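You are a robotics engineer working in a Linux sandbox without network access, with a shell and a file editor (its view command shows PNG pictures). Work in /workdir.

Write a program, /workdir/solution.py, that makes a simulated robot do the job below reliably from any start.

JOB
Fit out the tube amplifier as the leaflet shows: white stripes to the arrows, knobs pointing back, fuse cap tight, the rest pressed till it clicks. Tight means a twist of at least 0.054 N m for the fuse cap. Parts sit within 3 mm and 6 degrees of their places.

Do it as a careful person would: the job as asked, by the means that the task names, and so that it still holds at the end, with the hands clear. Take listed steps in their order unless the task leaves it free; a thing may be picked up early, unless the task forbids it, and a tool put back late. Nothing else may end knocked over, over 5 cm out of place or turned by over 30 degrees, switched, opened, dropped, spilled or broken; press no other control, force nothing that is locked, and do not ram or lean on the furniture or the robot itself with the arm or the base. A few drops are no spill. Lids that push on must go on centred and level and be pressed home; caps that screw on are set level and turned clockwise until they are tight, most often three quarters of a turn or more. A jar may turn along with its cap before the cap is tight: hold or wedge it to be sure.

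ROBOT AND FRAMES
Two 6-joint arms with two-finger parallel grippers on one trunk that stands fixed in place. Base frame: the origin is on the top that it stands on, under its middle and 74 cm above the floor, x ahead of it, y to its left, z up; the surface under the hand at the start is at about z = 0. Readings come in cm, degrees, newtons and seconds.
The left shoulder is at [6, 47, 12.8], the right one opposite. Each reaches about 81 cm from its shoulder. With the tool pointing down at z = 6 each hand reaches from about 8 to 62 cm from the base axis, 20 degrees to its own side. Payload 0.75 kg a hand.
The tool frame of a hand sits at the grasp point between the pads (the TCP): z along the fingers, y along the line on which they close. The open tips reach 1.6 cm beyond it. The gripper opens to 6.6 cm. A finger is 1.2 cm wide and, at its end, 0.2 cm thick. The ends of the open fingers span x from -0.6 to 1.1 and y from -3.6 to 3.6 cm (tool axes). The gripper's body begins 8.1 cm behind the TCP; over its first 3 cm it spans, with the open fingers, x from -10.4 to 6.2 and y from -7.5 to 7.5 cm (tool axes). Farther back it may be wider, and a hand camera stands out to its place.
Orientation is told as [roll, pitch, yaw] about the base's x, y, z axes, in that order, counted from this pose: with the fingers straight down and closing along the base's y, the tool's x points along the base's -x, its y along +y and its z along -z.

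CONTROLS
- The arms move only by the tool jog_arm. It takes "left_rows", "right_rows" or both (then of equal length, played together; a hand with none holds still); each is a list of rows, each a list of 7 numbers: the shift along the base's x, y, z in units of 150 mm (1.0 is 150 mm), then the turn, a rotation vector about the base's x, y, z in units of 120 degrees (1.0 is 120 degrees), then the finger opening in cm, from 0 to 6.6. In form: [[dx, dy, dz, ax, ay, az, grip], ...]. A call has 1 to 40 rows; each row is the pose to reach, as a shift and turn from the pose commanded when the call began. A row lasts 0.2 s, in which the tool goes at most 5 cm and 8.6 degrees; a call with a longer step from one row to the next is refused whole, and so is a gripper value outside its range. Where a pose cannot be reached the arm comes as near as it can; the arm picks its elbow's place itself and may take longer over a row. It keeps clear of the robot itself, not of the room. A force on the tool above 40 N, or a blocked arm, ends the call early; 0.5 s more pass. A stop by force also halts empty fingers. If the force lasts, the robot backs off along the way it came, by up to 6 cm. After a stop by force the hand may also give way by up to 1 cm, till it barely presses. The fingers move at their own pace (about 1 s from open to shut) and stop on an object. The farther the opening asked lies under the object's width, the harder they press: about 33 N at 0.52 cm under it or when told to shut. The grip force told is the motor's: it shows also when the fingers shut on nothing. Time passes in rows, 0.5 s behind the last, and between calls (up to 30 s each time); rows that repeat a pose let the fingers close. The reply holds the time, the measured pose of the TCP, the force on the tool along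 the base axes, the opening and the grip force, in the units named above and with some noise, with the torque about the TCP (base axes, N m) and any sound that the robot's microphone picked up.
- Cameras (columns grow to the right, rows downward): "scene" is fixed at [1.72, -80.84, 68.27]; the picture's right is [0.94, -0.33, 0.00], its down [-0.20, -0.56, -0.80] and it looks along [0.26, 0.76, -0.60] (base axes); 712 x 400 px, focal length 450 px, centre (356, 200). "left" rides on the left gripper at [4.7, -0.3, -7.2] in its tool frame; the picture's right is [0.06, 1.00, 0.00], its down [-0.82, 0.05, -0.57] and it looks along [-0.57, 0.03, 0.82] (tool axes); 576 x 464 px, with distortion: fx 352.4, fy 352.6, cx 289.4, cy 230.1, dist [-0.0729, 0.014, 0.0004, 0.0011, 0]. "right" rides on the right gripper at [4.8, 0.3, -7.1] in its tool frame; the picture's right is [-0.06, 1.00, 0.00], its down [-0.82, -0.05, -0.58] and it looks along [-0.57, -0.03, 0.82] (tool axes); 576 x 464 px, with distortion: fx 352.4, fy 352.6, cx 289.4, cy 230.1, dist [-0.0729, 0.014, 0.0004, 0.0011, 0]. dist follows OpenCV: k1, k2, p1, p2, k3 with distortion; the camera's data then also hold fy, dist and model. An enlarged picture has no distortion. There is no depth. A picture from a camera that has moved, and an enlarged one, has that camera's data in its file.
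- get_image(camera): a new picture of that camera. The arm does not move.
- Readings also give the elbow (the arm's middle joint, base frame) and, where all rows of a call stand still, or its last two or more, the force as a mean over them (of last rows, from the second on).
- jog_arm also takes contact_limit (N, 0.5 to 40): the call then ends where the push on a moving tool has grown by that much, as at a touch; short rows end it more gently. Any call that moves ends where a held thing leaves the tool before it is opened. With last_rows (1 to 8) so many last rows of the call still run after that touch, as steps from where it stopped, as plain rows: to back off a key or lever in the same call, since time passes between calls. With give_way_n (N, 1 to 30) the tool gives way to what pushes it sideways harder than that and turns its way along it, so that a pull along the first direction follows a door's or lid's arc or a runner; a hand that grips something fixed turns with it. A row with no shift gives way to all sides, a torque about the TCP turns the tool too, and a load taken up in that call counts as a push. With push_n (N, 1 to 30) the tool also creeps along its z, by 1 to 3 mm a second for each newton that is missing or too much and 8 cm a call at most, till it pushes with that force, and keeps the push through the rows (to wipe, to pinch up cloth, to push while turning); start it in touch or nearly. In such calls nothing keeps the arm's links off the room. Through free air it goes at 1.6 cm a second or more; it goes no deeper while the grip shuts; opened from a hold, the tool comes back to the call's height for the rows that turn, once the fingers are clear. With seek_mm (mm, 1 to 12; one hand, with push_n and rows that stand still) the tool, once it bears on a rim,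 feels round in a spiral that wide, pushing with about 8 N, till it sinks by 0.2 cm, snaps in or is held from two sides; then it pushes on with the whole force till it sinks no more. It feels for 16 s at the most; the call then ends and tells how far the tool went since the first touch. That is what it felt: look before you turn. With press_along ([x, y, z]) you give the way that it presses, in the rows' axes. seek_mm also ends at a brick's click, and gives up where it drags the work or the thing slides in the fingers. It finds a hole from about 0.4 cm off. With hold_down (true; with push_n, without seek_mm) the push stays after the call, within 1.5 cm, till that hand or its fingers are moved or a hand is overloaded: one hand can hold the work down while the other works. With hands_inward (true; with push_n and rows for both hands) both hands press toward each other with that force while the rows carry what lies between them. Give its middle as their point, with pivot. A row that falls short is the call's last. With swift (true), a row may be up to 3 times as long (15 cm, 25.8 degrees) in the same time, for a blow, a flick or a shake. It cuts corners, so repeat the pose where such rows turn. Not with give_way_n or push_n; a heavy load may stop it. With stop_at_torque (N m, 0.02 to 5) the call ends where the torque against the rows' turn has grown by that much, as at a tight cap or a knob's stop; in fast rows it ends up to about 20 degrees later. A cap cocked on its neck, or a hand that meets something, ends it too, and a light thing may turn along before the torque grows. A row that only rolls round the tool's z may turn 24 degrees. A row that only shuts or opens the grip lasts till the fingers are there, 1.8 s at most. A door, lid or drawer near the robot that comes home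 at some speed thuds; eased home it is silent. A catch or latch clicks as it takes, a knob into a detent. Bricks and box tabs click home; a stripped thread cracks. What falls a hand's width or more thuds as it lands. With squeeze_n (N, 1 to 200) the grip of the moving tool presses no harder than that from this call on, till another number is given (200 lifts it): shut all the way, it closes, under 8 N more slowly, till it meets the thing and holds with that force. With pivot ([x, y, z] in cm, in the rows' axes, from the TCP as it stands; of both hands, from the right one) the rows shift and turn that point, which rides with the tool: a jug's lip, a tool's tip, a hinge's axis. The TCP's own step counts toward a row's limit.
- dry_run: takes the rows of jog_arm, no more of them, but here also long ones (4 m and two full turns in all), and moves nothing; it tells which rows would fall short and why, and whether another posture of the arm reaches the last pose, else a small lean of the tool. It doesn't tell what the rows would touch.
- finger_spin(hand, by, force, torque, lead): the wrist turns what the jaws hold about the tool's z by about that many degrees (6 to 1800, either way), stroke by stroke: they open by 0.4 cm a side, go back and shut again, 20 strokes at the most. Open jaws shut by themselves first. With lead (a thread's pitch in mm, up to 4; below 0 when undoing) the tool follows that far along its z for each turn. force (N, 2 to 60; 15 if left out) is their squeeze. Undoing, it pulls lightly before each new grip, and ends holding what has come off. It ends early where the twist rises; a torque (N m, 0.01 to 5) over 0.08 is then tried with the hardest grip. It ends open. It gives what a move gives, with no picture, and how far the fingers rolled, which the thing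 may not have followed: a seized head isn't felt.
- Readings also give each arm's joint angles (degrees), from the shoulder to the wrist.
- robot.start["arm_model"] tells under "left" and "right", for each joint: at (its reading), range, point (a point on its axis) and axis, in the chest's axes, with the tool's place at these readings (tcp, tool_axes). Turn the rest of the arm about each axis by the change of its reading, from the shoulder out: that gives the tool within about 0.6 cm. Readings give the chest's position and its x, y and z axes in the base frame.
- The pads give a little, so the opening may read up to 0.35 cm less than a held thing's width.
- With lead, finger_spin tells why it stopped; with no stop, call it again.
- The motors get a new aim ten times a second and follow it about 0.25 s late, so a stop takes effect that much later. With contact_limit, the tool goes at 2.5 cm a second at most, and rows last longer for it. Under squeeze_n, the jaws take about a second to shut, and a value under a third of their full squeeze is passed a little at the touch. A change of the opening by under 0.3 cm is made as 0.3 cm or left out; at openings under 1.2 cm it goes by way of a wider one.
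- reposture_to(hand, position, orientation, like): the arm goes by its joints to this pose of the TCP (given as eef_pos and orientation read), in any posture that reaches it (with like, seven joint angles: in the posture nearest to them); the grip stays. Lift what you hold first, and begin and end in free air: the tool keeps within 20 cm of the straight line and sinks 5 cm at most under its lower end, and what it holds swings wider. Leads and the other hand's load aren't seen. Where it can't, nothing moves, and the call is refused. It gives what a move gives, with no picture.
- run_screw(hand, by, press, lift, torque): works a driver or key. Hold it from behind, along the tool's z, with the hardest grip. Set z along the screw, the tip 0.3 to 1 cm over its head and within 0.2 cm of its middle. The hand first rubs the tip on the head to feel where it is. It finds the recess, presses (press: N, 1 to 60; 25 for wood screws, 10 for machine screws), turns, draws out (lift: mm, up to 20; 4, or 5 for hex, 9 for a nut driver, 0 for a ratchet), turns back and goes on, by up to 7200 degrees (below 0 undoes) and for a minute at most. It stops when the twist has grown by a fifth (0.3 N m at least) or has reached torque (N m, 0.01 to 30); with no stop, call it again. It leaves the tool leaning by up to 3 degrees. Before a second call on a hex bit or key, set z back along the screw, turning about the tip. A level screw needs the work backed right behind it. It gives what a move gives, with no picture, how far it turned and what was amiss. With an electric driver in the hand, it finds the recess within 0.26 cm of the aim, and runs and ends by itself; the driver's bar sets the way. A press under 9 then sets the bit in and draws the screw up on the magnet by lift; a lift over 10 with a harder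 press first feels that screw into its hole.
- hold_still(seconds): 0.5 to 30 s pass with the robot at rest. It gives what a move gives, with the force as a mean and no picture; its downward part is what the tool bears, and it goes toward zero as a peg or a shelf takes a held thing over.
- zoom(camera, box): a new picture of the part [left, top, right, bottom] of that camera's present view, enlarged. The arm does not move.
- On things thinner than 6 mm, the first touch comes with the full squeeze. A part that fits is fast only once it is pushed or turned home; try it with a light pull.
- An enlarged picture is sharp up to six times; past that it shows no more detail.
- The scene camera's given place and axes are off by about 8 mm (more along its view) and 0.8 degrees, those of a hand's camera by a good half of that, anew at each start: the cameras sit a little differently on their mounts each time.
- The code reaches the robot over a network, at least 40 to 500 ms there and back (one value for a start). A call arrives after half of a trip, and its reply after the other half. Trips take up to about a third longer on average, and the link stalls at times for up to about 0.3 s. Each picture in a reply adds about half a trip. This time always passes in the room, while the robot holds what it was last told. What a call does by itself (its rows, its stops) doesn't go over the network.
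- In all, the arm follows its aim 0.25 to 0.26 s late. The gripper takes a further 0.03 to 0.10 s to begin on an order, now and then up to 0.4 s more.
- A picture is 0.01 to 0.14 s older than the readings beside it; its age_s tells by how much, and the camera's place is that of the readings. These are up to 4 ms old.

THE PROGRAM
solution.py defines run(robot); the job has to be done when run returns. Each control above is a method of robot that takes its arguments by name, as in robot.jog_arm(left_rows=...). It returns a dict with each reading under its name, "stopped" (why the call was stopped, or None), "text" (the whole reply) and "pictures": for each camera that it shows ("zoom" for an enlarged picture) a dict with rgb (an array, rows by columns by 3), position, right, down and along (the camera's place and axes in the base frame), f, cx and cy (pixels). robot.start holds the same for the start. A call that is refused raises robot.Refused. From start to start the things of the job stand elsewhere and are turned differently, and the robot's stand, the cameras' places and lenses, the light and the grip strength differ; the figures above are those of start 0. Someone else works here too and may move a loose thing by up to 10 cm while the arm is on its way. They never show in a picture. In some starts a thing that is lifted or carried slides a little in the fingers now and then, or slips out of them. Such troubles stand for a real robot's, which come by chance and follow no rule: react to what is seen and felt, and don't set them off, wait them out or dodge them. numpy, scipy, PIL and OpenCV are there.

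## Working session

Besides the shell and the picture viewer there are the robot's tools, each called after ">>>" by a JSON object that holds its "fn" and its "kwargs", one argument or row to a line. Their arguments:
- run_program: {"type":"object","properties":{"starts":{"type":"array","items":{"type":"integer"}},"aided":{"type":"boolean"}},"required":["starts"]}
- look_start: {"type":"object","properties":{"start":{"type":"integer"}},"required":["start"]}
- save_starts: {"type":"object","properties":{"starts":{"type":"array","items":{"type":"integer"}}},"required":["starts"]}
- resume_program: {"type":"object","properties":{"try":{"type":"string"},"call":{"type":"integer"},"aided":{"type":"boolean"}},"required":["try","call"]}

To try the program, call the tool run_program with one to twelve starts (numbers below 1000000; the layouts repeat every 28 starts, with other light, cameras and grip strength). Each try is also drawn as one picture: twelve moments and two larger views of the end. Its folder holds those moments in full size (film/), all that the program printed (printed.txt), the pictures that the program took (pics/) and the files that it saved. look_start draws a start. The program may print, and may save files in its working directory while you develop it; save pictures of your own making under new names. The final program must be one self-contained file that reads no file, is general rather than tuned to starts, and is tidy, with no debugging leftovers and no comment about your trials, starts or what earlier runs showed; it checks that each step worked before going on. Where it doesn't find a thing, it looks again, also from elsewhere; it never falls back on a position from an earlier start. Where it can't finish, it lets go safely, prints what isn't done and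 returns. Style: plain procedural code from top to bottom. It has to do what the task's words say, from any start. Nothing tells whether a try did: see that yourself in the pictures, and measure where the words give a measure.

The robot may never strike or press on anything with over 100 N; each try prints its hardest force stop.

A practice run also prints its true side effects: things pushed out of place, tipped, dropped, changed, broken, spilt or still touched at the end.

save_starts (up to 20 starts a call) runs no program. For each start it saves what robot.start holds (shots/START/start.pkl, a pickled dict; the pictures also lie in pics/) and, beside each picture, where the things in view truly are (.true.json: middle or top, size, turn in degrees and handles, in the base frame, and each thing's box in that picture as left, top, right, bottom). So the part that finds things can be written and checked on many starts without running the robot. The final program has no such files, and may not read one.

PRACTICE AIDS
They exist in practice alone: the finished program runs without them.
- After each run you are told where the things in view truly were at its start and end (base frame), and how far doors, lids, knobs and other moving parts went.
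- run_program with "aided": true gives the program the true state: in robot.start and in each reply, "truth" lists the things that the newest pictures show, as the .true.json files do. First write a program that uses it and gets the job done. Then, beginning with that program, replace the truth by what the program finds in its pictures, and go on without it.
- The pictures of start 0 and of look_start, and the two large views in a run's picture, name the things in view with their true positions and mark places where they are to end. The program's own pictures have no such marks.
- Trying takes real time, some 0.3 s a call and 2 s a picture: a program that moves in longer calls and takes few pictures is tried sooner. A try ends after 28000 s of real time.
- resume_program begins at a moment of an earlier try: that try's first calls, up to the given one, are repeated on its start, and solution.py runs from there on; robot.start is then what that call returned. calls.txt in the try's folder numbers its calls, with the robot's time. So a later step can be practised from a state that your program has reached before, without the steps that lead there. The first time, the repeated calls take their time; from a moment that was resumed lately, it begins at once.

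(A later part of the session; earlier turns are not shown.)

```bash
cd /workdir; cat src/13_seating.py src/14_job.py
```

```text
# ---------------------------------------------------------------- seating

STANDS = {'capacitor': 0.75, 'rectifier': 0.75, 'power': 0.75, 'preamp': 0.4, 'shield': 0.45, 'jewel': 0.5,
          'knob': 0.85}  # how high over its seat a part can be let go without toppling
SECOND_RIM = {'shield': 0.8, 'cap': 1.15}  # how high over its seat a part meets a narrower mouth than the first
THREAD_START, THREAD_PITCH = 0.45, 0.14  # of the fuse holder, over the cap's seat
CAP_WIDTH, CAP_GRIP = 2.26, 3.4  # the TCP is this high over the cap's foot while it is turned
TIGHT_TWIST = 0.11  # N m beyond free turning: twice what the job asks, for the readings' noise


def over(part, seat, height, aside=(0, 0)):
    """The tool pose that holds a part over its seat."""
    return shift(*aside, height) @ seat @ inverse(part['in_tool'])


def lower_end(part):
    return np.array([0, 0, outline(part['kind'])[0][0]])


def from_seat(part, seat):
    """How far the lower end of a part is from where it is to be."""
    return apply(pose_of(part), lower_end(part)) - apply(seat, lower_end(part))


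def press(hand, home, point, most, until=-0.8):
    """Push a point of the tool straight down towards where a pose puts it; once it bears, it may slide sideways.

    It stops at a click, at the force `most` or at the height `until`, and leaves the push on.
    """
    arm = world[hand]
    trace = []  # DEBUG
    for _ in range(45):
        now = apply(tool_pose(hand), point)
        off, push = now - apply(home, point), arm['force'][Z]
        trace.append(f'{off[Z]:.2f}:{push:.0f}' + ('' if length(off[:2]) < 0.1 else f'({length(off[:2]):.2f})'))  # DEBUG
        if world['clicked'] or push > most or off[Z] < until:
            break
        step, more = np.clip((off[Z] - until) / 4, 0.25, 0.8), 0.0
        if push > 4:
            home, step, more = shift(*off[:2], 0) @ home, 0.06, 2.5
        strain = arm['strain'] + strain_for(hand, now, np.array([0, 0, -more]))
        if jog(hand, [joints_for(hand, shift(0, 0, off[Z] - step) @ home)[0]] * REST_ROWS, strain)['cut_short']:
            break
    print('  ', ' '.join(trace), 'CLICK' * world['clicked'])  # DEBUG


def ease_off(hand):
    jog(hand, [world[hand]['q']] * 2 * REST_ROWS)


def find_way_in(part, seat, entry):
    """Dab a held part down at the likeliest spots not yet tried; tells whether it sinks in instead of landing on a rim."""
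    hand, end = part['holder'], apply(part['in_tool'], lower_end(part))
    spots = np.c_[(*grid(np.arange(-0.4, 0.41, 0.04), np.arange(-0.4, 0.41, 0.04)),)]
    caught = np.exp(-(length(spots[:, None] - spots) / 0.12) ** 2)
    belief = (1 + (length(spots) / 0.13) ** 2) ** -2
    for miss in world['misses']:
        belief *= 1 - 0.5 * np.exp(-(length(spots - miss) / 0.12) ** 2)
    press(hand, over(part, seat, 0), end, 7, entry + 1.8)
    for _ in range(3 if from_seat(part, seat)[Z] < entry + 2 else 0):
        aside = spots[(caught @ belief).argmax()]
        settle(hand, over(part, seat, entry + 0.25, aside), end)
        press(hand, over(part, seat, 0, aside), end, 7, entry - 0.4)
        off = from_seat(part, seat)
        print('     dab', aside, off)  # DEBUG
        if off[Z] < entry - 0.25:
            return True
        ease_off(hand)
        if from_seat(part, seat)[Z] < entry - 0.25:
            return True
        world['misses'].append(off[:2])
        belief *= 1 - 0.85 * np.exp(-(length(spots - off[:2]) / 0.12) ** 2)
        glide(hand, over(part, seat, entry + 0.25, off[:2]))
    return False


def enter(part, job):
    """Bring a part over its seat and into the seat's mouth, measuring it anew after a few misses; gives the seat."""
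    mouths = [heights[job[0]] for heights in (ENTRY, SECOND_RIM) if job[0] in heights]
    for _ in range(4):
        seat = bring_over(part, job)
        checkpoint(f'hover{JOBS.index(job)}')  # DEBUG
        if all(find_way_in(part, seat, entry) for entry in mouths):
            return seat
        glide(part['holder'], over(part, seat, mouths[0] + HOVER, from_seat(part, seat)[:2]), stride=0.8)
    raise Setback(f'the {job[0]} does not find its way in')


def push_in(part, seat, most, until=-0.8):
    """Go on down with a part that has found its way in."""
    home = over(part, seat, 0, from_seat(part, seat)[:2])
    press(part['holder'], home, apply(part['in_tool'], lower_end(part)), most, until)
    ease_off(part['holder'])


def press_on_top(part):
    """Press a part that stands loose in its seat home with the fingertips."""
    kind = part['kind']
    opening = {'shield': 1.7, 'jewel': 0}.get(kind, 0.8)
    heights, radii = outline(kind)
    top = apply(part['pose'], (0, 0, heights[radii >= opening / 2].max()))
    tilt, azimuth = grid(np.arange(-45, 46, 15) * DEG, TURNS)
    corner = np.c_[0.1 - 0.55 * np.sign(tilt), 0 * tilt, np.full(len(tilt), FINGER_TIP)]
    tools = shift(*top) @ turn(Z, azimuth) @ turn(Y, np.pi + tilt) @ shift(*-corner.T)
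    rises = [np.array([0, 0, rise]) for rise in (-0.5, 3.0)]
    solids = surroundings(without=[other for other in world['parts'] if other['job'] and other['job'][1] == part['job'][1]])
    costs = np.array([reach_costs(hand, tools, 0 * tilt + opening, solids, rises) + 4 * tilt ** 2 for hand in HANDS])
    side, best = np.unravel_index(costs.argmin(), costs.shape)
    if costs[side, best] >= HOPELESS:
        raise Setback(f'there is no way to press on the {kind}')
    hand = HANDS[side]
    world['tried'].append(tools[best])
    print('  top', hand, round(tilt[best] / DEG), costs[side, best].round(1))  # DEBUG
    rest(OTHER[hand])
    reach_for(hand, shift(0, 0, 3) @ tools[best])
    set_fingers(hand, opening)
    ease_to(hand, shift(0, 0, 0.7) @ tools[best])
    press(hand, tools[best], corner[best], 37, -1.3)
    ease_off(hand)
    glide(hand, shift(0, 0, 3) @ tools[best])


def press_home(part, seat):
    """Push a held part in till it clicks, or at least till it stands by itself."""
    kind = part['kind']
    push_in(part, seat, 29)
    if not world['clicked']:
        slid = max(0.15 - from_seat(part, seat)[Z], 0)  # it cannot be below its seat: the fingers have slid down it
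        part['in_tool'] = part['in_tool'] @ shift(0, 0, slid)
        measure_held(part)
        off = from_seat(part, seat)
        print('  no click at', off)  # DEBUG
        if off[Z] > STANDS[kind] or length(off[:2]) > 0.4 or pose_of(part)[Z, Z] < 0.95:
            raise Setback(f'the {kind} stops {length(off):.1f} cm from its seat')


def lower_in(part, seat):
    """Lower the fuse into its holder, or the cap onto the holder's neck."""
    until, highest = (0.15, 0.8) if part['kind'] == 'fuse' else (THREAD_START - 0.1, THREAD_START + 0.3)
    push_in(part, seat, 5.5, until)
    if from_seat(part, seat)[Z] > highest:
        raise Setback(f"the {part['kind']} sticks on its way in")


def set_right(part, seat):
    """Take hold of a part that sits askew in its seat, and turn it to where it belongs."""
    kind, solids = part['kind'], surroundings(without=[part])
    grasps, widths, misfit = grasps_of(kind)
    costs = np.array([fit_costs(hand, kind, part['pose'] @ grasps, widths, solids) + misfit for hand in HANDS])
    side, best = np.unravel_index(costs.argmin(), costs.shape)
    if costs[side, best] >= HOPELESS:
        raise Setback(f'there is no way to get hold of the {kind}')
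    hand, error = HANDS[side], frame(seat[:3, :3], part['pose'][:3, 3]) @ inverse(part['pose'])
    rest(OTHER[hand])
    close_on(hand, part, grasps[best], widths[best])
    part['holder'] = None
    glide(hand, error @ tool_pose(hand))
    print('  set right', hand, describe(grasps[best]), world[hand]['force'], truth_of(part))  # DEBUG
    ease_off(hand)
    part['pose'] = seat
    let_go(hand, 3)


def free_stroke(hand, part, seat):
    """Joint positions, 8 degrees of the wrist apart, for the longest turn that a hand can give the cap."""
    q = joints_for(hand, seat @ shift(0, 0, CAP_GRIP) @ FINGERS_DOWN @ world[hand]['fingers'])[0]
    q = np.c_[np.tile(q[:5], (41, 1)), np.arange(-160, 161, 8) * DEG]
    free = (joint_margin(q) > 2 * DEG) & (clearance(hand, q, surroundings([part]), CAP_WIDTH + SPARE, other=False) > 0.3)
    runs = np.split(np.arange(len(q)), np.flatnonzero(np.diff(free)) + 1)
    return q[max((run[free[run]] for run in runs), key=len)[:17]]


def twist(hand, steps, limit, sink):
    """Grip the cap and turn it clockwise step by step till the twist passes a limit; gives the twists felt."""
    if abs(set_fingers(hand, 0, squeeze_n=15) - CAP_WIDTH) > 0.5:
        raise Setback('the cap is not between the fingers')
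    start, twists = joints_for(hand, shift(0, 0, -sink) @ tool_pose(hand))[0], []
    for step in range(steps):
        rolls = np.outer(step + np.array([1 / 3, 2 / 3, 1, 1, 1]), (0, 0, 0, 0, 0, 16 * DEG))
        reply = jog(hand, list(start + rolls))
        twists.append(-np.dot(reply[hand + '_ft_torque'], tool_pose(hand)[:3, Z]))
        if twists[-1] > limit or length(world[hand]['force']) > 22 or reply['cut_short']:
            break
    print('  twist', np.round(twists, 2), world[hand]['force'], end=' ')  # DEBUG
    set_fingers(hand, CAP_WIDTH + SPARE, squeeze_n=200)
    return twists


def tighten(part, seat):
    """Turn the cap down, stroke by stroke, until two strokes running meet a twist well over that of free turning."""
    strokes = {hand: free_stroke(hand, part, seat) for hand in HANDS}
    hand = max(HANDS, key=lambda hand: np.minimum(strokes[hand][:, 2] - 25 * DEG, 35 * DEG).sum())  # a stretched arm is clumsy
    stroke = strokes[hand]
    if len(stroke) < 3:
        raise Setback('there is no room to turn the cap')
    start, rise = tool_pose(hand, stroke[0]), np.clip(from_seat(part, seat)[Z], 0, THREAD_START)
    rest(OTHER[hand])
    set_fingers(hand, CAP_WIDTH + SPARE)
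    reach_for(hand, shift(0, 0, 3) @ start)
    free, stiff, turned = [], 0, 0
    while stiff < 2 and turned < 7:
        ease_to(hand, shift(0, 0, max(rise - THREAD_PITCH * turned, 0)) @ start)
        limit = np.median(free or [0.1]) + TIGHT_TWIST
        twists = twist(hand, (len(stroke) - 1) // 2, limit, 0.15 if turned < 0.5 else 0)
        print(truth_of(dict(part, pose=seat)))  # DEBUG
        stiff = (stiff + 1 if len(twists) < 3 else 1) if twists[-1] > limit else 0
        free += twists[:-1]
        turned += len(twists) * 16 / 360
    glide(hand, shift(0, 0, 3) @ tool_pose(hand))
    if stiff < 2:
        raise Setback('the cap does not get tight')


# ---------------------------------------------------------------- the job

ATTEMPTS = 6


def choose_part(kind):
    """Of the loose parts of a kind, the one that is held or else the easiest to take."""
    loose = [part for part in loose_parts() if part['kind'] == kind]
    if not loose:
        raise Setback(f'no loose {kind} is to be seen')
    return min(loose, key=lambda part: -1 if part['holder'] else best_pick(kind, part['pose'], surroundings([part]))[0])


def clear_the_way(job):
    """Move aside any loose part that could no longer be taken once the job's part stands in its seat."""
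    for part in loose_parts():
        kind, solids = part['kind'], surroundings([part])
        later = solids + part_solids(job[0], seat_of(job))
        if best_pick(kind, part['pose'], later)[0] >= HOPELESS > best_pick(kind, part['pose'], solids)[0]:
            print('  clearing', kind)  # DEBUG
            measure_resting(part)
            pick_up(part)
            set_down(part)


def put_in(job):
    """Fetch a part for a job and leave it in its seat."""
    for part in held_parts():
        if part['kind'] != job[0]:
            set_down(part)
    if not held_parts():
        clear_the_way(job)
    part = choose_part(job[0])
    seat = enter(part, job)
    (press_home if job[0] in STANDS else lower_in)(part, seat)
    hand = part['holder']
    part.update(holder=None, pose=seat if world['clicked'] or job[0] == 'fuse' else pose_of(part), job=job)
    let_go(hand, 3)
    return part


def make_fast(part):
    """Get a part that stands in its seat all the way home, and make sure of it."""
    kind, seat = part['kind'], seat_of(part['job'])
    if kind == 'cap':
        tighten(part, seat)
        part['pose'] = seat
    if kind in ('fuse', 'cap'):
        measure_standing(part, seat)
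        if from_seat(part, seat)[Z] > 0.3:
            raise Setback(f'the {kind} stands too high')
    for _ in range(3 if kind in STANDS else 0):
        if not world['clicked']:
            measure_standing(part, seat)
            press_on_top(part)
    if kind in STANDS and not world['clicked']:
        raise Setback(f'the {kind} does not click')
    if kind == 'knob':
        part['pose'] = seat
        measure_standing(part, seat)
    part['pose'] = seat


def do_job(job):
    make_fast(next((part for part in world['parts'] if part['job'] == job), None) or put_in(job))


def come_free():
    """Take the push off both hands and draw them away from whatever they were working on."""
    for hand in HANDS:
        ease_off(hand)
        holding = load_of(hand) is not None
        if not holding and world[hand]['grip'] == 0:
            set_fingers(hand, world[hand]['width'] + SPARE, squeeze_n=200)
        moves = shift(0, 0, np.array([7, 4, 2])) @ tool_pose(hand) if holding else tool_pose(hand) @ shift(0, 0, np.array([-4, -2]))
        q, ok = joints_for(hand, moves)
        gaps = clearance(hand, np.vstack([world[hand]['q'], q]), surroundings(), load=load_of(hand))
        if gaps[0] < 1.5 and (ok & (gaps[1:] > gaps[0])).any():
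            glide(hand, moves[np.argmax(np.where(ok, gaps[1:], -9))], stride=0.8)


def recover(job, setbacks):
    """Try on with a part that is still held, or set it down to begin afresh; else take stock of the table."""
    come_free()
    if held_parts():
        if setbacks % 2 == 0:
            set_down(held_parts()[0])
    elif all(part['job'] != job for part in world['parts']):
        survey(photograph_table(scatter=6))


def get_ready(setbacks):
    if setbacks:
        come_free()
    overview = photograph_table(scatter=6 if setbacks else 0)
    if not world['calibrated']:
        calibrate_on_chassis(overview)
    survey(overview)


def persist(name, step):
    """Take a step, again after each setback; tells whether it has worked."""
    for setbacks in range(ATTEMPTS):
        print('==', name, setbacks)  # DEBUG
        try:
            step(setbacks)
            return True
        except (Setback, world['robot'].Refused) as setback:
            print(f'{name}: {setback}')
    return False


def finish(setbacks):
    come_free()
    for part in held_parts():
        set_down(part)
    for hand in HANDS:
        rest(hand)


def run(robot):
    begin(robot)
    left_to_do = list(JOBS)

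    def next_job(setbacks):
        if setbacks:
            recover(left_to_do[0], setbacks)
        do_job(left_to_do[0])

    if persist('getting ready', get_ready):
        checkpoint('job0')  # DEBUG
        while left_to_do and persist(left_to_do[0][0], next_job):
            left_to_do.pop(0)
            world.update(clicked=False, tried=[], misses=[])
            checkpoint(f'job{len(JOBS) - len(left_to_do)}')  # DEBUG
    persist('letting go', finish)
    print('Not done: ' + ', '.join(kind for kind, _, _ in left_to_do) if left_to_do else 'All parts are fitted.')
```

```bash
cd /workdir; cat src/01_geometry.py src/02_space.py src/03_motion.py
```

```text
"""Fit out the tube amplifier with two arms and their hand cameras.

The arms are first calibrated on the lettering of the chassis and the table is surveyed. Each part is
then found, picked up, passed to the other hand where reach or grasp ask for it, measured in the
fingers, pressed or screwed home and checked. Lengths are in cm, angles in radians, poses 4x4 matrices.
"""
import itertools

import cv2
import numpy as np
from scipy.sparse.csgraph import dijkstra
from scipy.spatial.transform import Rotation

DEG = np.pi / 180
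X, Y, Z = 0, 1, 2
HANDS = ('left', 'right')
OTHER = {'left': 'right', 'right': 'left'}
RANDOM = np.random.default_rng(1)
cv2.setNumThreads(1)

world = {}  # all that is known about the robot and the table; filled in by begin()


class Setback(Exception):
    """A step did not work out; the message tells what was seen or felt."""


# ---------------------------------------------------------------- poses

def turn(axis, angle):
    """Rotation about a coordinate axis; an array of angles gives an array of poses."""
    angle = np.asarray(angle, float)
    pose = np.zeros(angle.shape + (4, 4)) + np.eye(4)
    i, j = (axis + 1) % 3, (axis + 2) % 3
    pose[..., i, i] = pose[..., j, j] = np.cos(angle)
    pose[..., j, i] = np.sin(angle)
    pose[..., i, j] = -np.sin(angle)
    return pose


def shift(x, y, z):
    offset = np.stack(np.broadcast_arrays(x, y, z), -1)
    pose = np.zeros(offset.shape[:-1] + (4, 4)) + np.eye(4)
    pose[..., :3, 3] = offset
    return pose


def frame(rotation, origin):
    pose = np.zeros(np.shape(rotation)[:-2] + (4, 4)) + np.eye(4)
    pose[..., :3, :3] = rotation
    pose[..., :3, 3] = origin
    return pose


def inverse(pose):
    back = np.swapaxes(pose[..., :3, :3], -1, -2)
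    return frame(back, -(back @ pose[..., :3, 3:])[..., 0])


def nudge(step):
    """Pose from six numbers: a rotation vector and a shift."""
    step = np.asarray(step, float)
    return frame(Rotation.from_rotvec(step[..., :3]).as_matrix(), step[..., 3:])


def rotation_vector(pose):
    return Rotation.from_matrix(pose[..., :3, :3]).as_rotvec()


def difference(a, b):
    """Rotation vector and shift, in base axes, that lead from pose a to pose b."""
    return np.concatenate([rotation_vector(b @ inverse(a)), b[..., :3, 3] - a[..., :3, 3]], -1)


def apply(pose, points):
    """Points (n, 3) carried by one pose or by each of an array of poses."""
    points = np.asarray(points, float)
    if points.ndim == 1:
        return pose[..., :3, :3] @ points + pose[..., :3, 3]
    return points @ np.swapaxes(pose[..., :3, :3], -1, -2) + pose[..., None, :3, 3]


def length(vectors):
    return np.sqrt(np.square(vectors).sum(-1))


def unit(vectors):
    return vectors / np.maximum(length(vectors), 1e-9)[..., None]


def wrap(angle):
    return (angle + np.pi) % (2 * np.pi) - np.pi


def heading(vector):
    return np.arctan2(vector[..., Y], vector[..., X])


def angle_between(a, b):
    return np.arccos(np.clip((unit(a) * unit(b)).sum(-1), -1, 1))


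def grid(*values):
    """All combinations of the values, as one flat array for each."""
    return [a.ravel() for a in np.meshgrid(*values, indexing='ij')]


def solve(residuals, size, rounds=6, outlier=2.0, start=None):
    """Robust Gauss-Newton fit of parameters with a unit normal prior; gives them and their covariance."""
    values = np.zeros(size) if start is None else start
    for _ in range(rounds):
        now = residuals(values)
        slope = np.array([residuals(values + 1e-3 * e) - now for e in np.eye(size)]).T / 1e-3
        weight = 1 / (1 + (now / outlier) ** 2)
        normal = slope.T @ (slope * weight[:, None]) + np.eye(size)
        values = values - np.linalg.solve(normal, slope.T @ (weight * now) + values)
    return values, np.linalg.inv(normal)


# ---------------------------------------------------------------- kinematics

UPPER_ARM, ELBOW_STEP, FOREARM, HAND_LENGTH = 30.0, 5.955, 30.0, 19.97
SHOULDER = {'left': np.array([6, 47, 12.8]), 'right': np.array([6, -47, 12.8])}
JOINT_SIGN = {'left': np.array([-1, 1, 1, -1, 1, -1]), 'right': np.ones(6)}
JOINT_LOW = np.array([-150, -98, 21, -168, 12, -168]) * DEG
JOINT_HIGH = np.array([150, 66, 170, 168, 107, 168]) * DEG
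JOINT_PLAY = np.array([0.2, 0.17, 0.17, 0.15, 0.1, 0.26]) * DEG  # the friction band of unloaded joints
JOINT_STIFFNESS = np.array([75, 230, 190, 40, 75, 22])  # N m per radian
FINGERS_DOWN = turn(Y, np.pi)


def links(hand, q):
    """Poses of upper arm, forearm and tool as the motors would tell them."""
    upper = shift(*SHOULDER[hand]) @ turn(Z, q[..., 0]) @ turn(Y, q[..., 1])
    fore = upper @ shift(ELBOW_STEP, 0, UPPER_ARM) @ turn(Y, q[..., 2])
    wrist = fore @ shift(0, 0, FOREARM) @ turn(Z, q[..., 3]) @ turn(Y, q[..., 4]) @ turn(Z, q[..., 5])
    return upper, fore, wrist @ shift(0, 0, HAND_LENGTH)


def true_links(hand, q):
    arm = world[hand]
    upper, fore, tool = (arm['base'] @ link for link in links(hand, q + arm['offset']))
    return upper, fore, tool @ arm['fingers']


def tool_pose(hand, q=None):
    """Where the tool truly is at these joint readings, or now."""
    return true_links(hand, world[hand]['q'] if q is None else q)[2]


def joints_for(hand, pose):
    """Joint readings that bring the tool truly to the pose, and whether they are within reach."""
    pose = inverse(world[hand]['base']) @ pose @ inverse(world[hand]['fingers'])
    wrist = pose[..., :3, 3] - HAND_LENGTH * pose[..., :3, 2] - SHOULDER[hand]
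    upper, lean = np.hypot(UPPER_ARM, ELBOW_STEP), np.arctan2(ELBOW_STEP, UPPER_ARM)
    cosine = (length(wrist) ** 2 - upper ** 2 - FOREARM ** 2) / (2 * upper * FOREARM)
    bend = np.arccos(np.clip(cosine, -1, 1))
    waist = heading(wrist)
    shoulder = (np.arctan2(length(wrist[..., :2]), wrist[..., Z]) - lean
                - np.arctan2(FOREARM * np.sin(bend), upper + FOREARM * np.cos(bend)))
    rest = turn(Y, -shoulder - bend - lean) @ turn(Z, -waist) @ pose
    q = np.stack([waist, shoulder, bend + lean, heading(rest[..., :3, 2]), np.arccos(np.clip(rest[..., 2, 2], -1, 1)),
                  np.arctan2(rest[..., 2, 1], -rest[..., 2, 0])], -1) - world[hand]['offset']
    return q, joint_margin(q) > 0


def joint_margin(q):
    return np.minimum(q - JOINT_LOW, JOINT_HIGH - q).min(-1)


def refine_joints(hand, q, told, precision):
    """Sharpen coarse joint readings with the finer tool pose that is told beside them."""
    def residuals(step):
        return difference(links(hand, q + step * 0.3 * DEG)[2], told) / np.repeat(precision, 3)
    return q + solve(residuals, 6, rounds=2, outlier=1e6)[0] * 0.3 * DEG


# ---------------------------------------------------------------- room to move

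OPEN = 6.6
FINGER_TIP = 1.6
BODY_BALLS = np.array([(0, y, -9.5, 1.9) for y in range(-6, 7, 2)] + [
    (5, 0, -8.4, 1.3), (3, 0, -9.2, 1.3), (-8.8, -0.8, -11.3, 2.9), (-8.8, 0.8, -11.3, 2.9), (-5, 0, -12.5, 2),
    (0, 0, -12.5, 3.3), (0, 0, -16.5, 3)], float)
UPPER_BALLS = np.array([(0, 0, z, 4) for z in (5, 11, 17, 23, 29)], float)
FORE_BALLS = np.array([(0, 0, z, radius) for z, radius in ((30, 4.2), (26, 4), (22, 3.7), (17, 3.7), (12, 4), (6, 5), (0, 5.5))])
ARM_BALL_COUNT = len(FORE_BALLS) + len(UPPER_BALLS)
TABLE_LEFT = 59  # a wall may stand right behind this edge


def finger_balls(opening, dense=False):
    """Both fingers as balls (x, y, z, radius) in the tool frame."""
    height = np.array([0.15, 0.55, 1.1, 1.8, 2.7, 3.9, 5.3, 6.8, 8.4])
    radius = np.array([0.15, 0.22, 0.32, 0.45, 0.6, 0.78, 0.95, 0.95, 0.9])
    if dense:
        height, radius = (np.interp(np.arange(0, 8.1, 0.25), np.arange(9), values) for values in (height, radius))
    across = np.minimum(0.65 + 0.3 * height, 2.75) - radius
    rails = np.linspace(-1, 1, 5 if dense else 3)
    return np.vstack([np.c_[0.1 + rail * across, side * (opening / 2 + 0.08 * height + radius), FINGER_TIP - height, radius]
                      [:4 if rail == 0 and not dense else None] for side in (-1, 1) for rail in rails])


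def gripper_balls(opening):
    return np.vstack([finger_balls(opening), BODY_BALLS])


def carry(pose, balls):
    """Balls carried by one pose or by each of an array of poses."""
    centres = apply(pose, balls[:, :3])
    return np.concatenate([centres, np.broadcast_to(balls[:, 3:], centres.shape[:-1] + (1,))], -1)


def arm_balls(hand, q=None, opening=None, load=None):
    """An arm as balls in the base frame: its load, its gripper, its forearm and its upper arm."""
    upper, fore, tool = true_links(hand, world[hand]['q'] if q is None else q)
    front = gripper_balls(world[hand]['width'] if opening is None else opening)
    front = front if load is None else np.vstack([load, front])
    return np.concatenate([carry(tool, front), carry(fore, FORE_BALLS), carry(upper, UPPER_BALLS)], -2)


def box(pose, half):
    return {'pose': pose, 'into': inverse(pose), 'half': np.array(half, float), 'round': False}


def cylinder(pose, radius, low, high):
    return dict(box(pose @ shift(0, 0, (low + high) / 2), (radius, radius, (high - low) / 2)), round=True)


def distance_to(solid, points):
    """Signed distance of points from a box or cylinder."""
    local = np.abs(points @ solid['into'][:3, :3].T + solid['into'][:3, 3])
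    if solid['round']:
        local[..., X] = np.hypot(local[..., X], local[..., Y])
        local[..., Y] = -1e3
    local -= solid['half']
    x, y, z = local[..., X], local[..., Y], local[..., Z]
    outside = np.sqrt(np.maximum(x, 0) ** 2 + np.maximum(y, 0) ** 2 + np.maximum(z, 0) ** 2)
    return outside + np.minimum(np.maximum(np.maximum(x, y), z), 0)


def gap_to_solids(balls, solids, enough=4.0):
    """Least distance of each set of balls from the solids; more than `enough` is not told apart."""
    gap = np.full(balls.shape[:-1], enough)
    centres, radius = balls[..., :3].reshape(-1, 3), balls[..., 3].ravel()
    lowest = centres[:, Z] - radius - enough
    for solid in solids:
        extent = np.abs(solid['pose'][:3, :3]) @ solid['half']
        near = np.flatnonzero(lowest < solid['pose'][Z, 3] + extent[Z])
        for axis in (X, Y):
            near = near[np.abs(centres[near, axis] - solid['pose'][axis, 3]) < extent[axis] + radius[near] + enough]
        gap.flat[near] = np.minimum(gap.flat[near], distance_to(solid, centres[near]) - radius[near])
    return gap.min(-1)


def gap_at(points, solids):
    return gap_to_solids(np.concatenate([points, 0 * points[..., :1]], -1)[..., None, :], solids)


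def gap_between(a, b):
    """Least distance between sets of balls; leading dimensions broadcast."""
    a, b = a.astype(np.float32), b.astype(np.float32)
    square = (np.square(a[..., :3]).sum(-1)[..., None] + np.square(b[..., :3]).sum(-1)[..., None, :]
              - 2 * a[..., :3] @ np.swapaxes(b[..., :3], -1, -2))
    return (np.sqrt(np.maximum(square, 0)) - a[..., 3, None] - b[..., None, :, 3]).min((-1, -2))


def gap_between_arms(a, b):
    """Least distance between two arms, less the extra berth that the robot gives its forearms."""
    a, b = a.copy(), b.copy()
    a[..., -ARM_BALL_COUNT:, 3] += 0.8
    b[..., -ARM_BALL_COUNT:, 3] += 0.8
    return gap_between(a, b)


def robot_stand():
    """The arms' pedestals and the post between them."""
    solids = [cylinder(np.eye(4), 5.2, 0, 5.5), cylinder(np.eye(4), 4.2, 0, 13), cylinder(shift(-12, 0, 0), 9, 54, 76),
              cylinder(shift(0.5, 0, 11) @ turn(Y, -21 * DEG), 3.5, 0, 55)]
    for x, y, _ in SHOULDER.values():
        solids += [cylinder(shift(x, y, 0), 11, 0, 1), cylinder(shift(x, y, 0), 6.5, 0, 17), box(shift(x - 12, y, 2.5), (9, 6, 2.5))]
    return solids


def surroundings(without=()):
    """Everything on the table as boxes and cylinders, leaving out the given parts."""
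    solids = robot_stand() + world['fixtures'] + (chassis_solids(world['chassis']) if world['calibrated'] else [])
    for part in world['parts']:
        if part['holder'] is None and not any(part is other for other in without):
            solids += part_solids(part['kind'], part['pose'])
    return solids


def load_of(hand):
    """The held part as balls in the tool frame, if there is one."""
    for part in world['parts']:
        if part['holder'] == hand:
            return carry(part['in_tool'], part_balls(part['kind']))
    return None


def clearance(hand, q, solids, opening=None, load=None, other=True):
    """Least distance of an arm from the solids, the table, itself and the other arm, for each row of q."""
    opening = world[hand]['width'] if opening is None else opening
    gaps, barred = [], cylinder(shift(*SHOULDER[hand][:2], 0), 11.9, -5, 10.3)  # the robot keeps its hand out of this
    for some in np.array_split(q.reshape(-1, 6), q.size // 1200 + 1):
        balls = arm_balls(hand, some, opening, load)
        front, _, behind = np.split(balls, [-2 - ARM_BALL_COUNT, 2 - ARM_BALL_COUNT], axis=1)  # the wrist lies between
        walls = np.minimum(np.minimum(world['back'] - balls[..., X], TABLE_LEFT - balls[..., Y]), balls[..., Z]) - balls[..., 3]
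        found = [walls.min(-1), gap_to_solids(balls[:, :-len(UPPER_BALLS)], solids), gap_between(front, behind) - 1,
                 gap_to_solids(carry(links(hand, some)[2], gripper_balls(opening)), [barred])]
        if other:
            found.append(gap_between_arms(balls, arm_balls(OTHER[hand], load=load_of(OTHER[hand]))))
        gaps.append(np.min(found, 0))
    return np.concatenate(gaps).reshape(q.shape[:-1])


# ---------------------------------------------------------------- motion

REST = np.array([0, -40, 110, 0, 100, 0]) * DEG
REST_ROWS = 4  # rows that the joints need to creep to their aim


def take_readings(reply):
    """Note where the arms are."""
    for hand in HANDS:
        arm = world[hand]
        q = np.array(reply[hand + '_joint angles'])[[0, 1, 3, 4, 5, 6]] * DEG * JOINT_SIGN[hand]
        told = frame(Rotation.from_euler('xyz', reply[hand + '_orientation'], degrees=True).as_matrix()
                     @ FINGERS_DOWN[:3, :3], reply[hand + '_eef_pos'])
        arm['q'] = refine_joints(hand, q, told, (0.05 * DEG, 0.01))
        arm['width'] = reply[hand + '_width']
        arm['force'] = np.array(reply[hand + '_force'])
    heard = reply.get('heard', '')
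    if 'snap' in heard or 'pop' in heard:  # a part that has snapped in pops when it comes out again
        world['clicked'] = heard.rfind('snap') > heard.rfind('pop')
    for part in world['parts']:
        if part['holder'] is not None and world[part['holder']]['width'] < 0.5 * part['width']:
            forget(part)
            raise Setback(f"the {part['kind']} slipped out of the fingers")
    return reply


def forget(part):
    world['parts'] = [other for other in world['parts'] if other is not part]


def sag_at(q):
    """How far the soft joints give under the arm's weight."""
    fore = q[..., 1] + q[..., 2]
    hand_reach = np.sin(fore) * np.cos(q[..., 4]) + np.cos(fore) * np.sin(q[..., 4]) * np.cos(q[..., 3])
    elbow = 0.55 * np.sin(fore) + 0.11 * hand_reach
    sag = np.zeros(q.shape)
    sag[..., 1], sag[..., 2] = elbow + np.sin(q[..., 1] + 0.2), 1.15 * elbow
    return sag * DEG


def within_play(q, lead):
    """As much of a lead as the joints' friction, which grows with their load, can hold back."""
    play = JOINT_PLAY + 0.42 * np.abs(sag_at(q))
    return np.clip(lead, -play, play)


def command_for(hand, q, lead):
    """The pose to command so that the joints come to rest at q."""
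    return links(hand, q + lead - sag_at(q))[2]


def jog(hand, path, strain=None, **options):
    """Command a list of joint positions, each joint leading by its play in the way that it goes.

    `strain` is how far beyond that the joints are commanded in order to push on something.
    """
    arm = world[hand]
    leads = [arm['lead']]
    for q, step in zip(path, np.diff([arm['q']] + list(path), axis=0)):
        leads.append(within_play(q, leads[-1] + 8 * step))
    ramp = np.minimum(np.arange(1, len(path) + 1) / max(len(path) - 2, 1), 1)[:, None]
    beyond = leads[1:] + arm['strain'] + ramp * ((0 if strain is None else strain) - arm['strain'])
    steps = difference(command_for(hand, arm['q'], arm['lead'] + arm['strain']), command_for(hand, np.array(path), beyond))
    rows = np.c_[steps[:, 3:] / 15, steps[:, :3] / (120 * DEG), np.full(len(steps), arm['grip'])]
    arm.update(lead=np.zeros(6), strain=np.zeros(6))
    reply = take_readings(world['robot'].jog_arm(**{hand + '_rows': rows.tolist()}, **options))
    reply['cut_short'] = bool(reply['stopped']) or 'out of reach' in reply['text']
    if not reply['cut_short']:
        arm['lead'] = within_play(arm['q'], path[-1] + leads[-1] - arm['q'])
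        arm['strain'] = (path[-1] + beyond[-1] - arm['q'] - arm['lead']) * (strain is not None)
    return reply


def strain_for(hand, point, force):
    """How far the soft joints have to be commanded beyond where they are to bear on a point with a force."""
    q, riding = world[hand]['q'], apply(inverse(tool_pose(hand)), point)
    levers = (apply(tool_pose(hand, q + 1e-4 * np.eye(6)), riding) - point) / 1e-4
    return levers @ force / 100 / JOINT_STIFFNESS


def in_steps(hand, start, goal, stride):
    """Joint positions on the straight way from start (left out) to goal, at most a stride of the tool apart."""
    fine = start + (goal - start) * np.linspace(0, 1, 21)[:, None]
    tools = links(hand, fine)[2]
    steps = difference(tools[:-1], tools[1:])
    count = int(20 * max(length(steps[:, 3:]).max() / stride, length(steps[:, :3]).max() / (6.5 * DEG))) + 1
    return start + (goal - start) * np.linspace(0, 1, count + 1)[1:, None]


def follow(hand, corners, stride=3.5):
    """Go through the joint positions in straight lines; a stop on the way is a setback."""
    for corner in corners:
        world[hand]['trail'].append(world[hand]['q'])
        for _ in range(8):
            path = in_steps(hand, world[hand]['q'], corner, stride)
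            reply = jog(hand, list(path[:24]) + [path[:24][-1]] * REST_ROWS)
            if reply['stopped']:
                raise Setback(f"the {hand} arm was stopped: {reply['stopped']}")
            if len(path) <= 24 or reply['cut_short']:
                break
        off = difference(tool_pose(hand), tool_pose(hand, corner))
        if length(off[:3]) > 8 * DEG or length(off[3:]) > 3.5:
            raise Setback(f'the {hand} arm fell short of its aim')


def way_is_clear(hand, start, goal, solids, margin):
    path, load = in_steps(hand, start, goal, 1.2), load_of(hand)
    return all(clearance(hand, some, solids, load=load).min() > margin for some in (path[len(path) // 12::6], path))


def find_way(hand, start, goal, margin=1.5):
    """Corners of a free way between two joint positions, through a roadmap whose edges are tried when needed."""
    solids, load, ends = surroundings(), load_of(hand), np.array([start, goal])
    margins = np.minimum(margin, 0.8 * clearance(hand, ends, solids, load=load) - 0.02)
    if way_is_clear(hand, start, goal, solids, margin):
        return [goal]
    tools = tool_pose(hand, ends)[:, None]
    steps = np.array([2, 5, 10, 16])
    escapes = np.concatenate([shift(0, 0, steps) @ tools, tools @ shift(0, 0, -steps)], 1).reshape(-1, 4, 4)
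    escapes, ok = joints_for(hand, escapes)
    share, spread = RANDOM.uniform(0, 1, (300, 1)).round(1), RANDOM.uniform(5, 40, (300, 1)) * DEG
    scatter = start + share * (goal - start) + spread * RANDOM.normal([0, -0.4, -0.2, 0, 0, 0], 0.7, (300, 6))
    nodes = np.vstack([escapes[ok], np.clip(scatter, JOINT_LOW, JOINT_HIGH)])
    nodes = np.vstack([ends, nodes[clearance(hand, nodes, solids, load=load) > margin + 0.2]])
    margins = np.r_[margins, np.full(len(nodes) - 2, margin)]
    cost = length((nodes[:, None] - nodes) * [2, 2, 1.5, 0.7, 0.7, 0.5]) ** 1.4 + 0.15
    tried = np.zeros(cost.shape, bool)
    for _ in range(150):
        before, route = dijkstra(cost, indices=1, return_predecessors=True)[1], [0]
        while route[-1] > -1 and route[-1] != 1:
            route.append(before[route[-1]])
        if route[-1] != 1:
            break
        for a, b in zip(route, route[1:]):
            if not tried[a, b] and not way_is_clear(hand, nodes[a], nodes[b], solids, min(margins[a], margins[b])):
                cost[a, b] = cost[b, a] = np.inf
                break
            tried[a, b] = True
        else:
            return shortened(hand, list(nodes[route]), solids, margin)
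    return None


def shortened(hand, corners, solids, margin):
    """The corners after the first, without those that can be cut."""
    kept = corners[:1]
    for corner, after in zip(corners[1:], corners[2:]):
        if not way_is_clear(hand, kept[-1], after, solids, margin):
            kept.append(corner)
    return kept[1:] + corners[-1:]


def back_up(hand):
    """Take back the last leg that an arm has travelled, if that is still free."""
    trail = world[hand]['trail']
    if trail and way_is_clear(hand, world[hand]['q'], trail[-1], surroundings(), 0.7):
        follow(hand, trail[-1:])
        del trail[-2:]


def travel(hand, goal):
    """Go to a joint position round whatever is in the way; if need be, the other arm makes room or this one backs up."""
    for attempt in range(10):
        way = find_way(hand, world[hand]['q'], goal)
        if way is not None:
            follow(hand, way)
            return
        if np.abs(world[OTHER[hand]]['q'] - REST).max() > 5 * DEG and goal is not REST:
            travel(OTHER[hand], REST)
        elif attempt > 1:
            back_up(hand)
    raise Setback(f'there is no free way for the {hand} arm')


def line_to(hand, goal, stride):
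    """Joint positions that lead the tool in a straight line from where it is to a pose."""
    start = tool_pose(hand)
    step = difference(start, goal)
    count = int(max(length(step[3:]) / stride, length(step[:3]) / (5 * DEG))) + 1
    share = np.linspace(0, 1, count + 1)[1:, None]
    poses = frame(nudge(step * share)[:, :3, :3] @ start[:3, :3], start[:3, 3] + step[3:] * share)
    path = joints_for(hand, poses)[0]
    if np.abs(np.diff(np.vstack([world[hand]['q'], path]), axis=0)).max() > 35 * DEG or joint_margin(path[-1]) < -5 * DEG:
        raise Setback(f'the {hand} arm cannot go straight there')
    return list(path)


def glide(hand, goal, stride=1.5, **options):
    """Move the tool in a straight line."""
    path = line_to(hand, goal, stride)
    return jog(hand, path + path[-1:] * REST_ROWS, **options)


def settle(hand, goal, point=(0, 0, 0)):
    """Correct the tool's pose till a point that rides with it is near enough, asking less with each try."""
    for enough in (0.07, 0.08, 0.11, 0.16, 0.24, 0.33, 0.45):
        now = tool_pose(hand)
        if max(length(apply(goal, point) - apply(now, point)), 5 * length(difference(now, goal)[:3])) < enough:
            return
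        if length(world[hand]['force']) > 20 or glide(hand, goal)['stopped']:
            break
    raise Setback(f'the {hand} hand is held up on its way')


def set_fingers(hand, opening, **options):
    """Open or shut the fingers and wait for them; gives the width that they reach."""
    world[hand]['grip'] = float(np.clip(opening, 0, OPEN))
    jog(hand, [world[hand]['q']] * 3, **options)
    return world[hand]['width']
```

```bash
cd /workdir; cat src/09_setup.py; grep -n "cap" runs/043_start110/debug.txt | head -30
```

```text
# ---------------------------------------------------------------- getting ready

OVERVIEW = np.array([(24, 42), (46, 36), (46, 10), (26, 20), (26, 2), (6, 4), (8, 22), (16, 32)])  # the left camera's aims


def begin(robot):
    """Start from the robot's own figures and from a table on which anything may stand."""
    world.clear()
    world.update(robot=robot, parts=[], calibrated=False, back=62, clicked=False, tried=[], misses=[])
    world.update(grasps={}, passes={}, marks=deck_marks(draw_deck()))
    world['fixtures'] = [box(shift(32, 0, 7), (26, 45, 7)), leaflet_solid(shift(40, 0, 0), 45)]
    for hand in HANDS:
        world[hand] = dict(base=np.eye(4), fingers=np.eye(4), offset=np.zeros(6), lead=np.zeros(6), strain=np.zeros(6),
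                           told_shift=np.zeros(3), grip=OPEN, trail=[], lens=robot.start['pictures'][hand])
    take_readings(robot.start)
    for hand in HANDS:
        arm = world[hand]
        arm['mount'] = arm['told_mount'] = inverse(tool_pose(hand)) @ told_camera_pose(arm['lens'])


def leaflet_solid(foot, half_width):
    """The leaning leaflet, from the pose of its lower edge (x pointing away from the robot)."""
    return box(foot @ turn(Y, LEAFLET_LEAN) @ shift(1, 0, 15), (1, half_width, 15.5))


def look_down_on(hand, target, distance):
    """Bring a hand's camera over a place, as squarely as it can; tells whether it could."""
    slant, azimuth, roll, nearer = grid(np.arange(0, 41, 10) * DEG, np.arange(0, 360, 45) * DEG, np.arange(0, 360, 20) * DEG, (0, 7))
    index, q = viewpoints(hand, cameras_looking(target, distance - nearer, slant, azimuth, roll))
    if len(index) > 0:
        travel(hand, q[np.argmin(8 * slant[index] + 0.5 * nearer[index] + length(q - world[hand]['q']) + length(q - REST))])
    return len(index) > 0


def photograph_table(scatter):
    """Pictures of the whole table from above; `scatter` moves the viewpoints about, for another look."""
    pictures = []
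    for hand in HANDS:
        rest(hand)
    for hand, side in zip(HANDS, (1, -1)):
        for x, y in OVERVIEW + RANDOM.uniform(-scatter, scatter, OVERVIEW.shape):
            if look_down_on(hand, (x, side * y, 0), 37):
                pictures.append(take_picture(hand))
        rest(hand)
    return pictures


def photograph_chassis(hand, count=8):
    """Pictures of the deck in postures that differ as much as they can."""
    slant, azimuth, roll, distance = RANDOM.uniform((0, 0, 0, 22), (52 * DEG, 2 * np.pi, 2 * np.pi, 36), (4000, 4)).T
    target = apply(world['chassis'], (0, -3, DECK))
    cameras = cameras_looking(target, distance, slant, azimuth, roll)
    cameras = cameras[apply(inverse(world['chassis']), cameras[:, :3, 3])[:, Y] < 8]
    q = viewpoints(hand, cameras, margin=3)[1]
    q = q[(joint_margin(q) > 6 * DEG) & (q[:, 4] > 25 * DEG)]
    if len(q) < count:
        raise Setback(f'the {hand} camera cannot get round the chassis')
    weights, chosen = np.array([3, 2, 1.5, 1, 1.5, 0.7]), [q[0]]
    while len(chosen) < count:
        chosen.append(q[length((q[:, None] - chosen) * weights).min(1).argmax()])
    pictures = []
    while chosen:
        travel(hand, chosen.pop(length(np.array(chosen) - world[hand]['q']).argmin()))
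        pictures.append(take_picture(hand))
    travel(hand, REST)
    return pictures


def sightings_in(pictures):
    found = [(picture, read_marks(picture, inverse(world['chassis']) @ picture['pose'])) for picture in pictures]
    return [(picture, marks[1], marks[2]) for picture, marks in found if marks is not None]


def follow_chassis():
    """Look whether the chassis has been shifted, and move it and the parts on it to where it is."""
    pictures, before = [], world['chassis']
    for hand in HANDS:
        if load_of(hand) is None:
            for along in (-7, 7):
                if look_down_on(hand, apply(before, (along, -7, DECK)), 28):
                    pictures.append(take_picture(hand))
            rest(hand)
    if not sightings_in(pictures) and (found := find_chassis(pictures)) is not None:
        world['chassis'] = found
    sightings, rough = sightings_in(pictures), world['chassis']

    def moved(step):
        return rough @ shift(step[X], step[Y], 0) @ turn(Z, 3 * DEG * step[Z])

    def residuals(step):
        return np.concatenate([project(picture, apply(moved(step), places)) - pixels for picture, places, pixels in sightings]).ravel()

    world['chassis'] = moved(solve(residuals, 3)[0]) if sightings else before
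    print('  chassis', [len(places) for _, places, _ in sightings], dif(before, world['chassis']))  # DEBUG
    for part in world['parts']:
        if part['job']:
            part['pose'] = world['chassis'] @ inverse(before) @ part['pose']


def find_fingertips(hand, pictures):
    """Move the hand's tool frame to where its camera shows the middle between the open fingers."""
    arm = world[hand]
    image = np.percentile([picture['rgb'].mean(2) for picture in pictures], 75, axis=0).astype(np.float32)

    def edge(x, y, places, way):
        points = np.stack(np.broadcast_arrays(x, y, FINGER_TIP), -1)
        light = cv2.GaussianBlur(sample(image, project(arm['lens'], points, arm['mount'])).mean(1), (0, 0), 3).ravel()
        return places[(way * np.gradient(light)).argmax()]

    xs, ys, tips = np.arange(0.3, 1.4, 0.01), np.arange(2.8, 3.8, 0.01), []
    for side in (-1, 1):
        y = side * edge(np.linspace(0.25, 0.5, 6), side * ys[:, None], ys, -1)
        tips.append((edge(xs[:, None], y + side * np.linspace(0.1, 0.25, 6), xs, 1) - 0.7, y, 0))
    arm['fingers'] = shift(*np.mean(tips, 0))
    arm['mount'] = inverse(arm['fingers']) @ arm['mount']


def relate_camera(hand, pictures):
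    """Split the told places of a hand's camera into a mount on the tool and a fixed shift in the base frame."""
    tools = links(hand, np.array([picture['read'] for picture in pictures]))[2]
    places = np.array([picture['position'] for picture in pictures]) - tools[:, :3, 3]
    system = np.vstack([np.c_[tool[:3, :3], np.eye(3)] for tool in tools] + [0.15 * np.eye(6)[3:]])
    values = np.linalg.lstsq(system, np.r_[places.ravel(), 0, 0, 0], rcond=None)[0]
    world[hand]['told_mount'][:3, 3], world[hand]['told_shift'] = values[:3], values[3:]


def calibrate_on_chassis(overview):
    """Find the chassis and calibrate both arms on it; the overview pictures get their true poses."""
    world['chassis'] = find_chassis([p for p in overview if abs(p['pose'][Y, 3]) < 28 and p['pose'][X, 3] > 15])
    if world['chassis'] is None:
        raise Setback('the chassis is not to be seen')
    pictures = photograph_chassis('left') + photograph_chassis('right') + overview
    by_hand = {hand: [picture for picture in pictures if picture['hand'] == hand] for hand in HANDS}
    for hand in HANDS:
        relate_camera(hand, by_hand[hand])
    for calibrating in (True, True, False):
        for picture in pictures:
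            place_picture(picture)
        if calibrating:
            sightings = sightings_in(pictures)
            misfit = calibrate(sightings)
    if misfit > 0.8 or min(sum(picture['hand'] == hand for picture, _, _ in sightings) for hand in HANDS) < 6:
        raise Setback('the pictures of the chassis do not fit together')
    world['calibrated'] = True
    for hand in HANDS:
        find_fingertips(hand, by_hand[hand])
        learn_wood(hand, overview)
        print(hand, world[hand]['told_mount'][:3, 3], world[hand]['told_shift'], world[hand]['fingers'][:3, 3])  # DEBUG
    print(f'calibrated on {len(sightings)} pictures to {misfit:.2f} px')


6:== capacitor 0
10:capacitor: the fingers shut to 0.0 cm, which is not the capacitor
11:== capacitor 1
152:== cap 0
179:cap: the right hand is held up on its way
180:== cap 1
189:cap: the right hand is held up on its way
190:== cap 2
191:cap: the right hand is held up on its way
192:== cap 3
193:cap: the right hand is held up on its way
194:== cap 4
195:cap: the right hand is held up on its way
196:== cap 5
197:cap: the right hand is held up on its way
199:Not done: cap, jewel, knob, knob
```

```bash
cd /workdir; sed -n 140,200p runs/043_start110/debug.txt | cut -c1-260; cd dev; OMP_NUM_THREADS=1 python3 t77.py 043_start110 "amp" 0 20 | tail -20; cat t77.py
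```

```text
  rest fit 0.83 [0.1  0.05 0.07] t0 y-106
  pick left h3.1/t30/a285 1.2 2.8
  relook 0.83 [-0.04  0.09 -0.01]
  hover left 2.2 [-85.  49.  37.   4.  64.  -8.]
  held 0.78 None [ 1.6   0.22 -0.21  0.01  0.05  0.05] [0.08 0.04 0.03] t0 y90
checkpoint hover8 call 756
   3.57:-0(0.26) 
   2.19:-1 1.80:0 1.32:2 
     dab [-0. -0.] [0.02 0.07 1.32]
   1.32:2 1.07:2 0.95:1 0.64:2 0.17:2 0.15:1 0.03:4 
  stands 0.75 [  0.28   1.89 179.99   0.05  -0.07  -0.01] [0.03 0.08 0.01] t0 y92
checkpoint job9 call 781
== cap 0
  rest fit 0.76 [0.05 0.09 0.03] t0 y157
  pick right h2.0/t0/a225 1.2 0.7
  relook 0.8 [ 0.02 -0.07 -0.  ]
  hover right 0.4 [ 75. -11. 121.   1.  71. 121.]
  held 0.82 None [-0.84 -0.14 -0.05  0.01 -0.04  0.03] [0.07 0.09 0.03] t0 y-126
checkpoint hover9 call 812
   3.82:0(0.26) 
   2.57:-2 2.32:2(0.20) 2.09:1 1.83:2 
     dab [-0. -0.] [-0.   -0.03  1.83]
   1.83:2 
   1.43:-0(0.10) 1.20:0 0.94:2 0.63:1 
     dab [-0. -0.] [ 0.05 -0.08  0.63]
   0.63:1 0.40:6 
  twist [0.06 0.03 0.05 0.03 0.02 0.07] [-0.5 -4.1  5.5] [0.09 0.05 0.35] t0 y135
  twist [0.04 0.02 0.04 0.   0.07 0.05] [ -5.4 -13.    2.4] [0.09 0.05 0.35] t0 y27
  twist [0.05 0.01 0.01 0.02 0.06 0.06] [ 1.2  1.7 -0.3] [0.09 0.05 0.25] t0 y-62
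  twist [0.04 0.02 0.05 0.03 0.01 0.07] [ 0.1  1.  -0.5] [0.09 0.05 0.25] t0 y-155
  twist [0.06 0.07 0.06 0.04 0.1  0.08] [ 3.2 15.6 -5.5] [0.09 0.05 0.25] t0 y108
  twist [0.03 0.03 0.08 0.06 0.04 0.04] [ 0.2  0.5 -0.6] [0.09 0.05 0.15] t0 y34
  twist [0.03 0.08 0.01 0.02 0.04 0.06] [-0.7 -5.2  0.5] [0.09 0.05 0.15] t0 y-62
  twist [0.06 0.01 0.05 0.08 0.06 0.  ] [ 2.   5.5 -4.1] [0.09 0.05 0.05] t0 y-155
  twist [ 0.01  0.    0.07  0.06  0.04 -0.01] [-0.8 -6.9 -4.6] [0.09 0.05 0.05] t0 y114
  twist [0.07 0.04 0.04 0.02 0.05 0.03] [ -3.3 -12.    4.1] [0.09 0.05 0.05] t0 y27
  twist [0.02 0.06 0.03 0.02 0.05 0.06] [-0.8 -4.2  0.7] [ 0.09  0.05 -0.05] t0 y-61
  twist [0.05 0.03 0.04 0.04 0.11 0.22] [-0.7  0.6 -0.8] [ 0.09  0.05 -0.05] t0 y-141
  twist [0.04 0.15 0.2 ] [-9.9  1.7 -1.1] [ 0.09  0.05 -0.05] t0 y-141
cap: the right hand is held up on its way
== cap 1
  twist [0.25] [-1.3 -4.   9.7] [ 0.09  0.05 -0.05] t0 y-141
  twist [ 0.19  0.16  0.08  0.16 -0.02  0.21] [-9.5 -1.3  1.4] [ 0.09  0.05 -0.05] t0 y-141
  twist [0.16 0.05 0.2  0.13 0.2  0.17] [-6.9  8.1 -2.9] [ 0.09  0.05 -0.05] t0 y-141
  twist [0.07 0.07 0.16 0.15 0.2  0.09] [-2.9 14.7 -1.3] [ 0.09  0.05 -0.05] t0 y-141
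  twist [0.24 0.1  0.27] [ 3.9 -6.8  4.3] [ 0.09  0.05 -0.05] t0 y-141
  twist [0.18 0.11 0.26 0.15 0.01 0.14] [-1.7 -2.4 -5.9] [ 0.09  0.05 -0.05] t0 y-141
  [1050 jog_arm] stopped in row 4 (right hand): the held thing left the tool; the commanded pose is now the measured one 
  twist [ 0.22  0.17  0.05  0.01  0.04 -0.01] [-0.1  0.5  0.4] [ 0.11  0.11 -0.05] t0 y-138
cap: the right hand is held up on its way
== cap 2
cap: the right hand is held up on its way
== cap 3
cap: the right hand is held up on its way
== cap 4
cap: the right hand is held up on its way
== cap 5
cap: the right hand is held up on its way
== letting go 0
Not done: cap, jewel, knob, knob
calls 1089 cpu 95
0 [20.1, -8.5, 5.9] -92.0 0; 0 [65.2, -15.2, 13.3] -89.0 0; 1049 [21.0, -9.0, 5.9] -89.0 0; 
from data import *
import sys
r=Replay('/workdir/runs/'+sys.argv[1]); last={}
for i,e in enumerate(r.LOG):
    if isinstance(e[2],dict):
        for t in e[2].get('truth') or []:
            if t['name'].startswith(sys.argv[2]) and t['centre'][2]>float(sys.argv[3]) and t['centre'][2]<float(sys.argv[4]):
                k=(tuple(t['centre']),t['yaw'])
                if last.get(t['name'])!=k: print(i,t['centre'],t['yaw'],t['tilt'],end='; ')
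                last[t['name']]=k
print()
```

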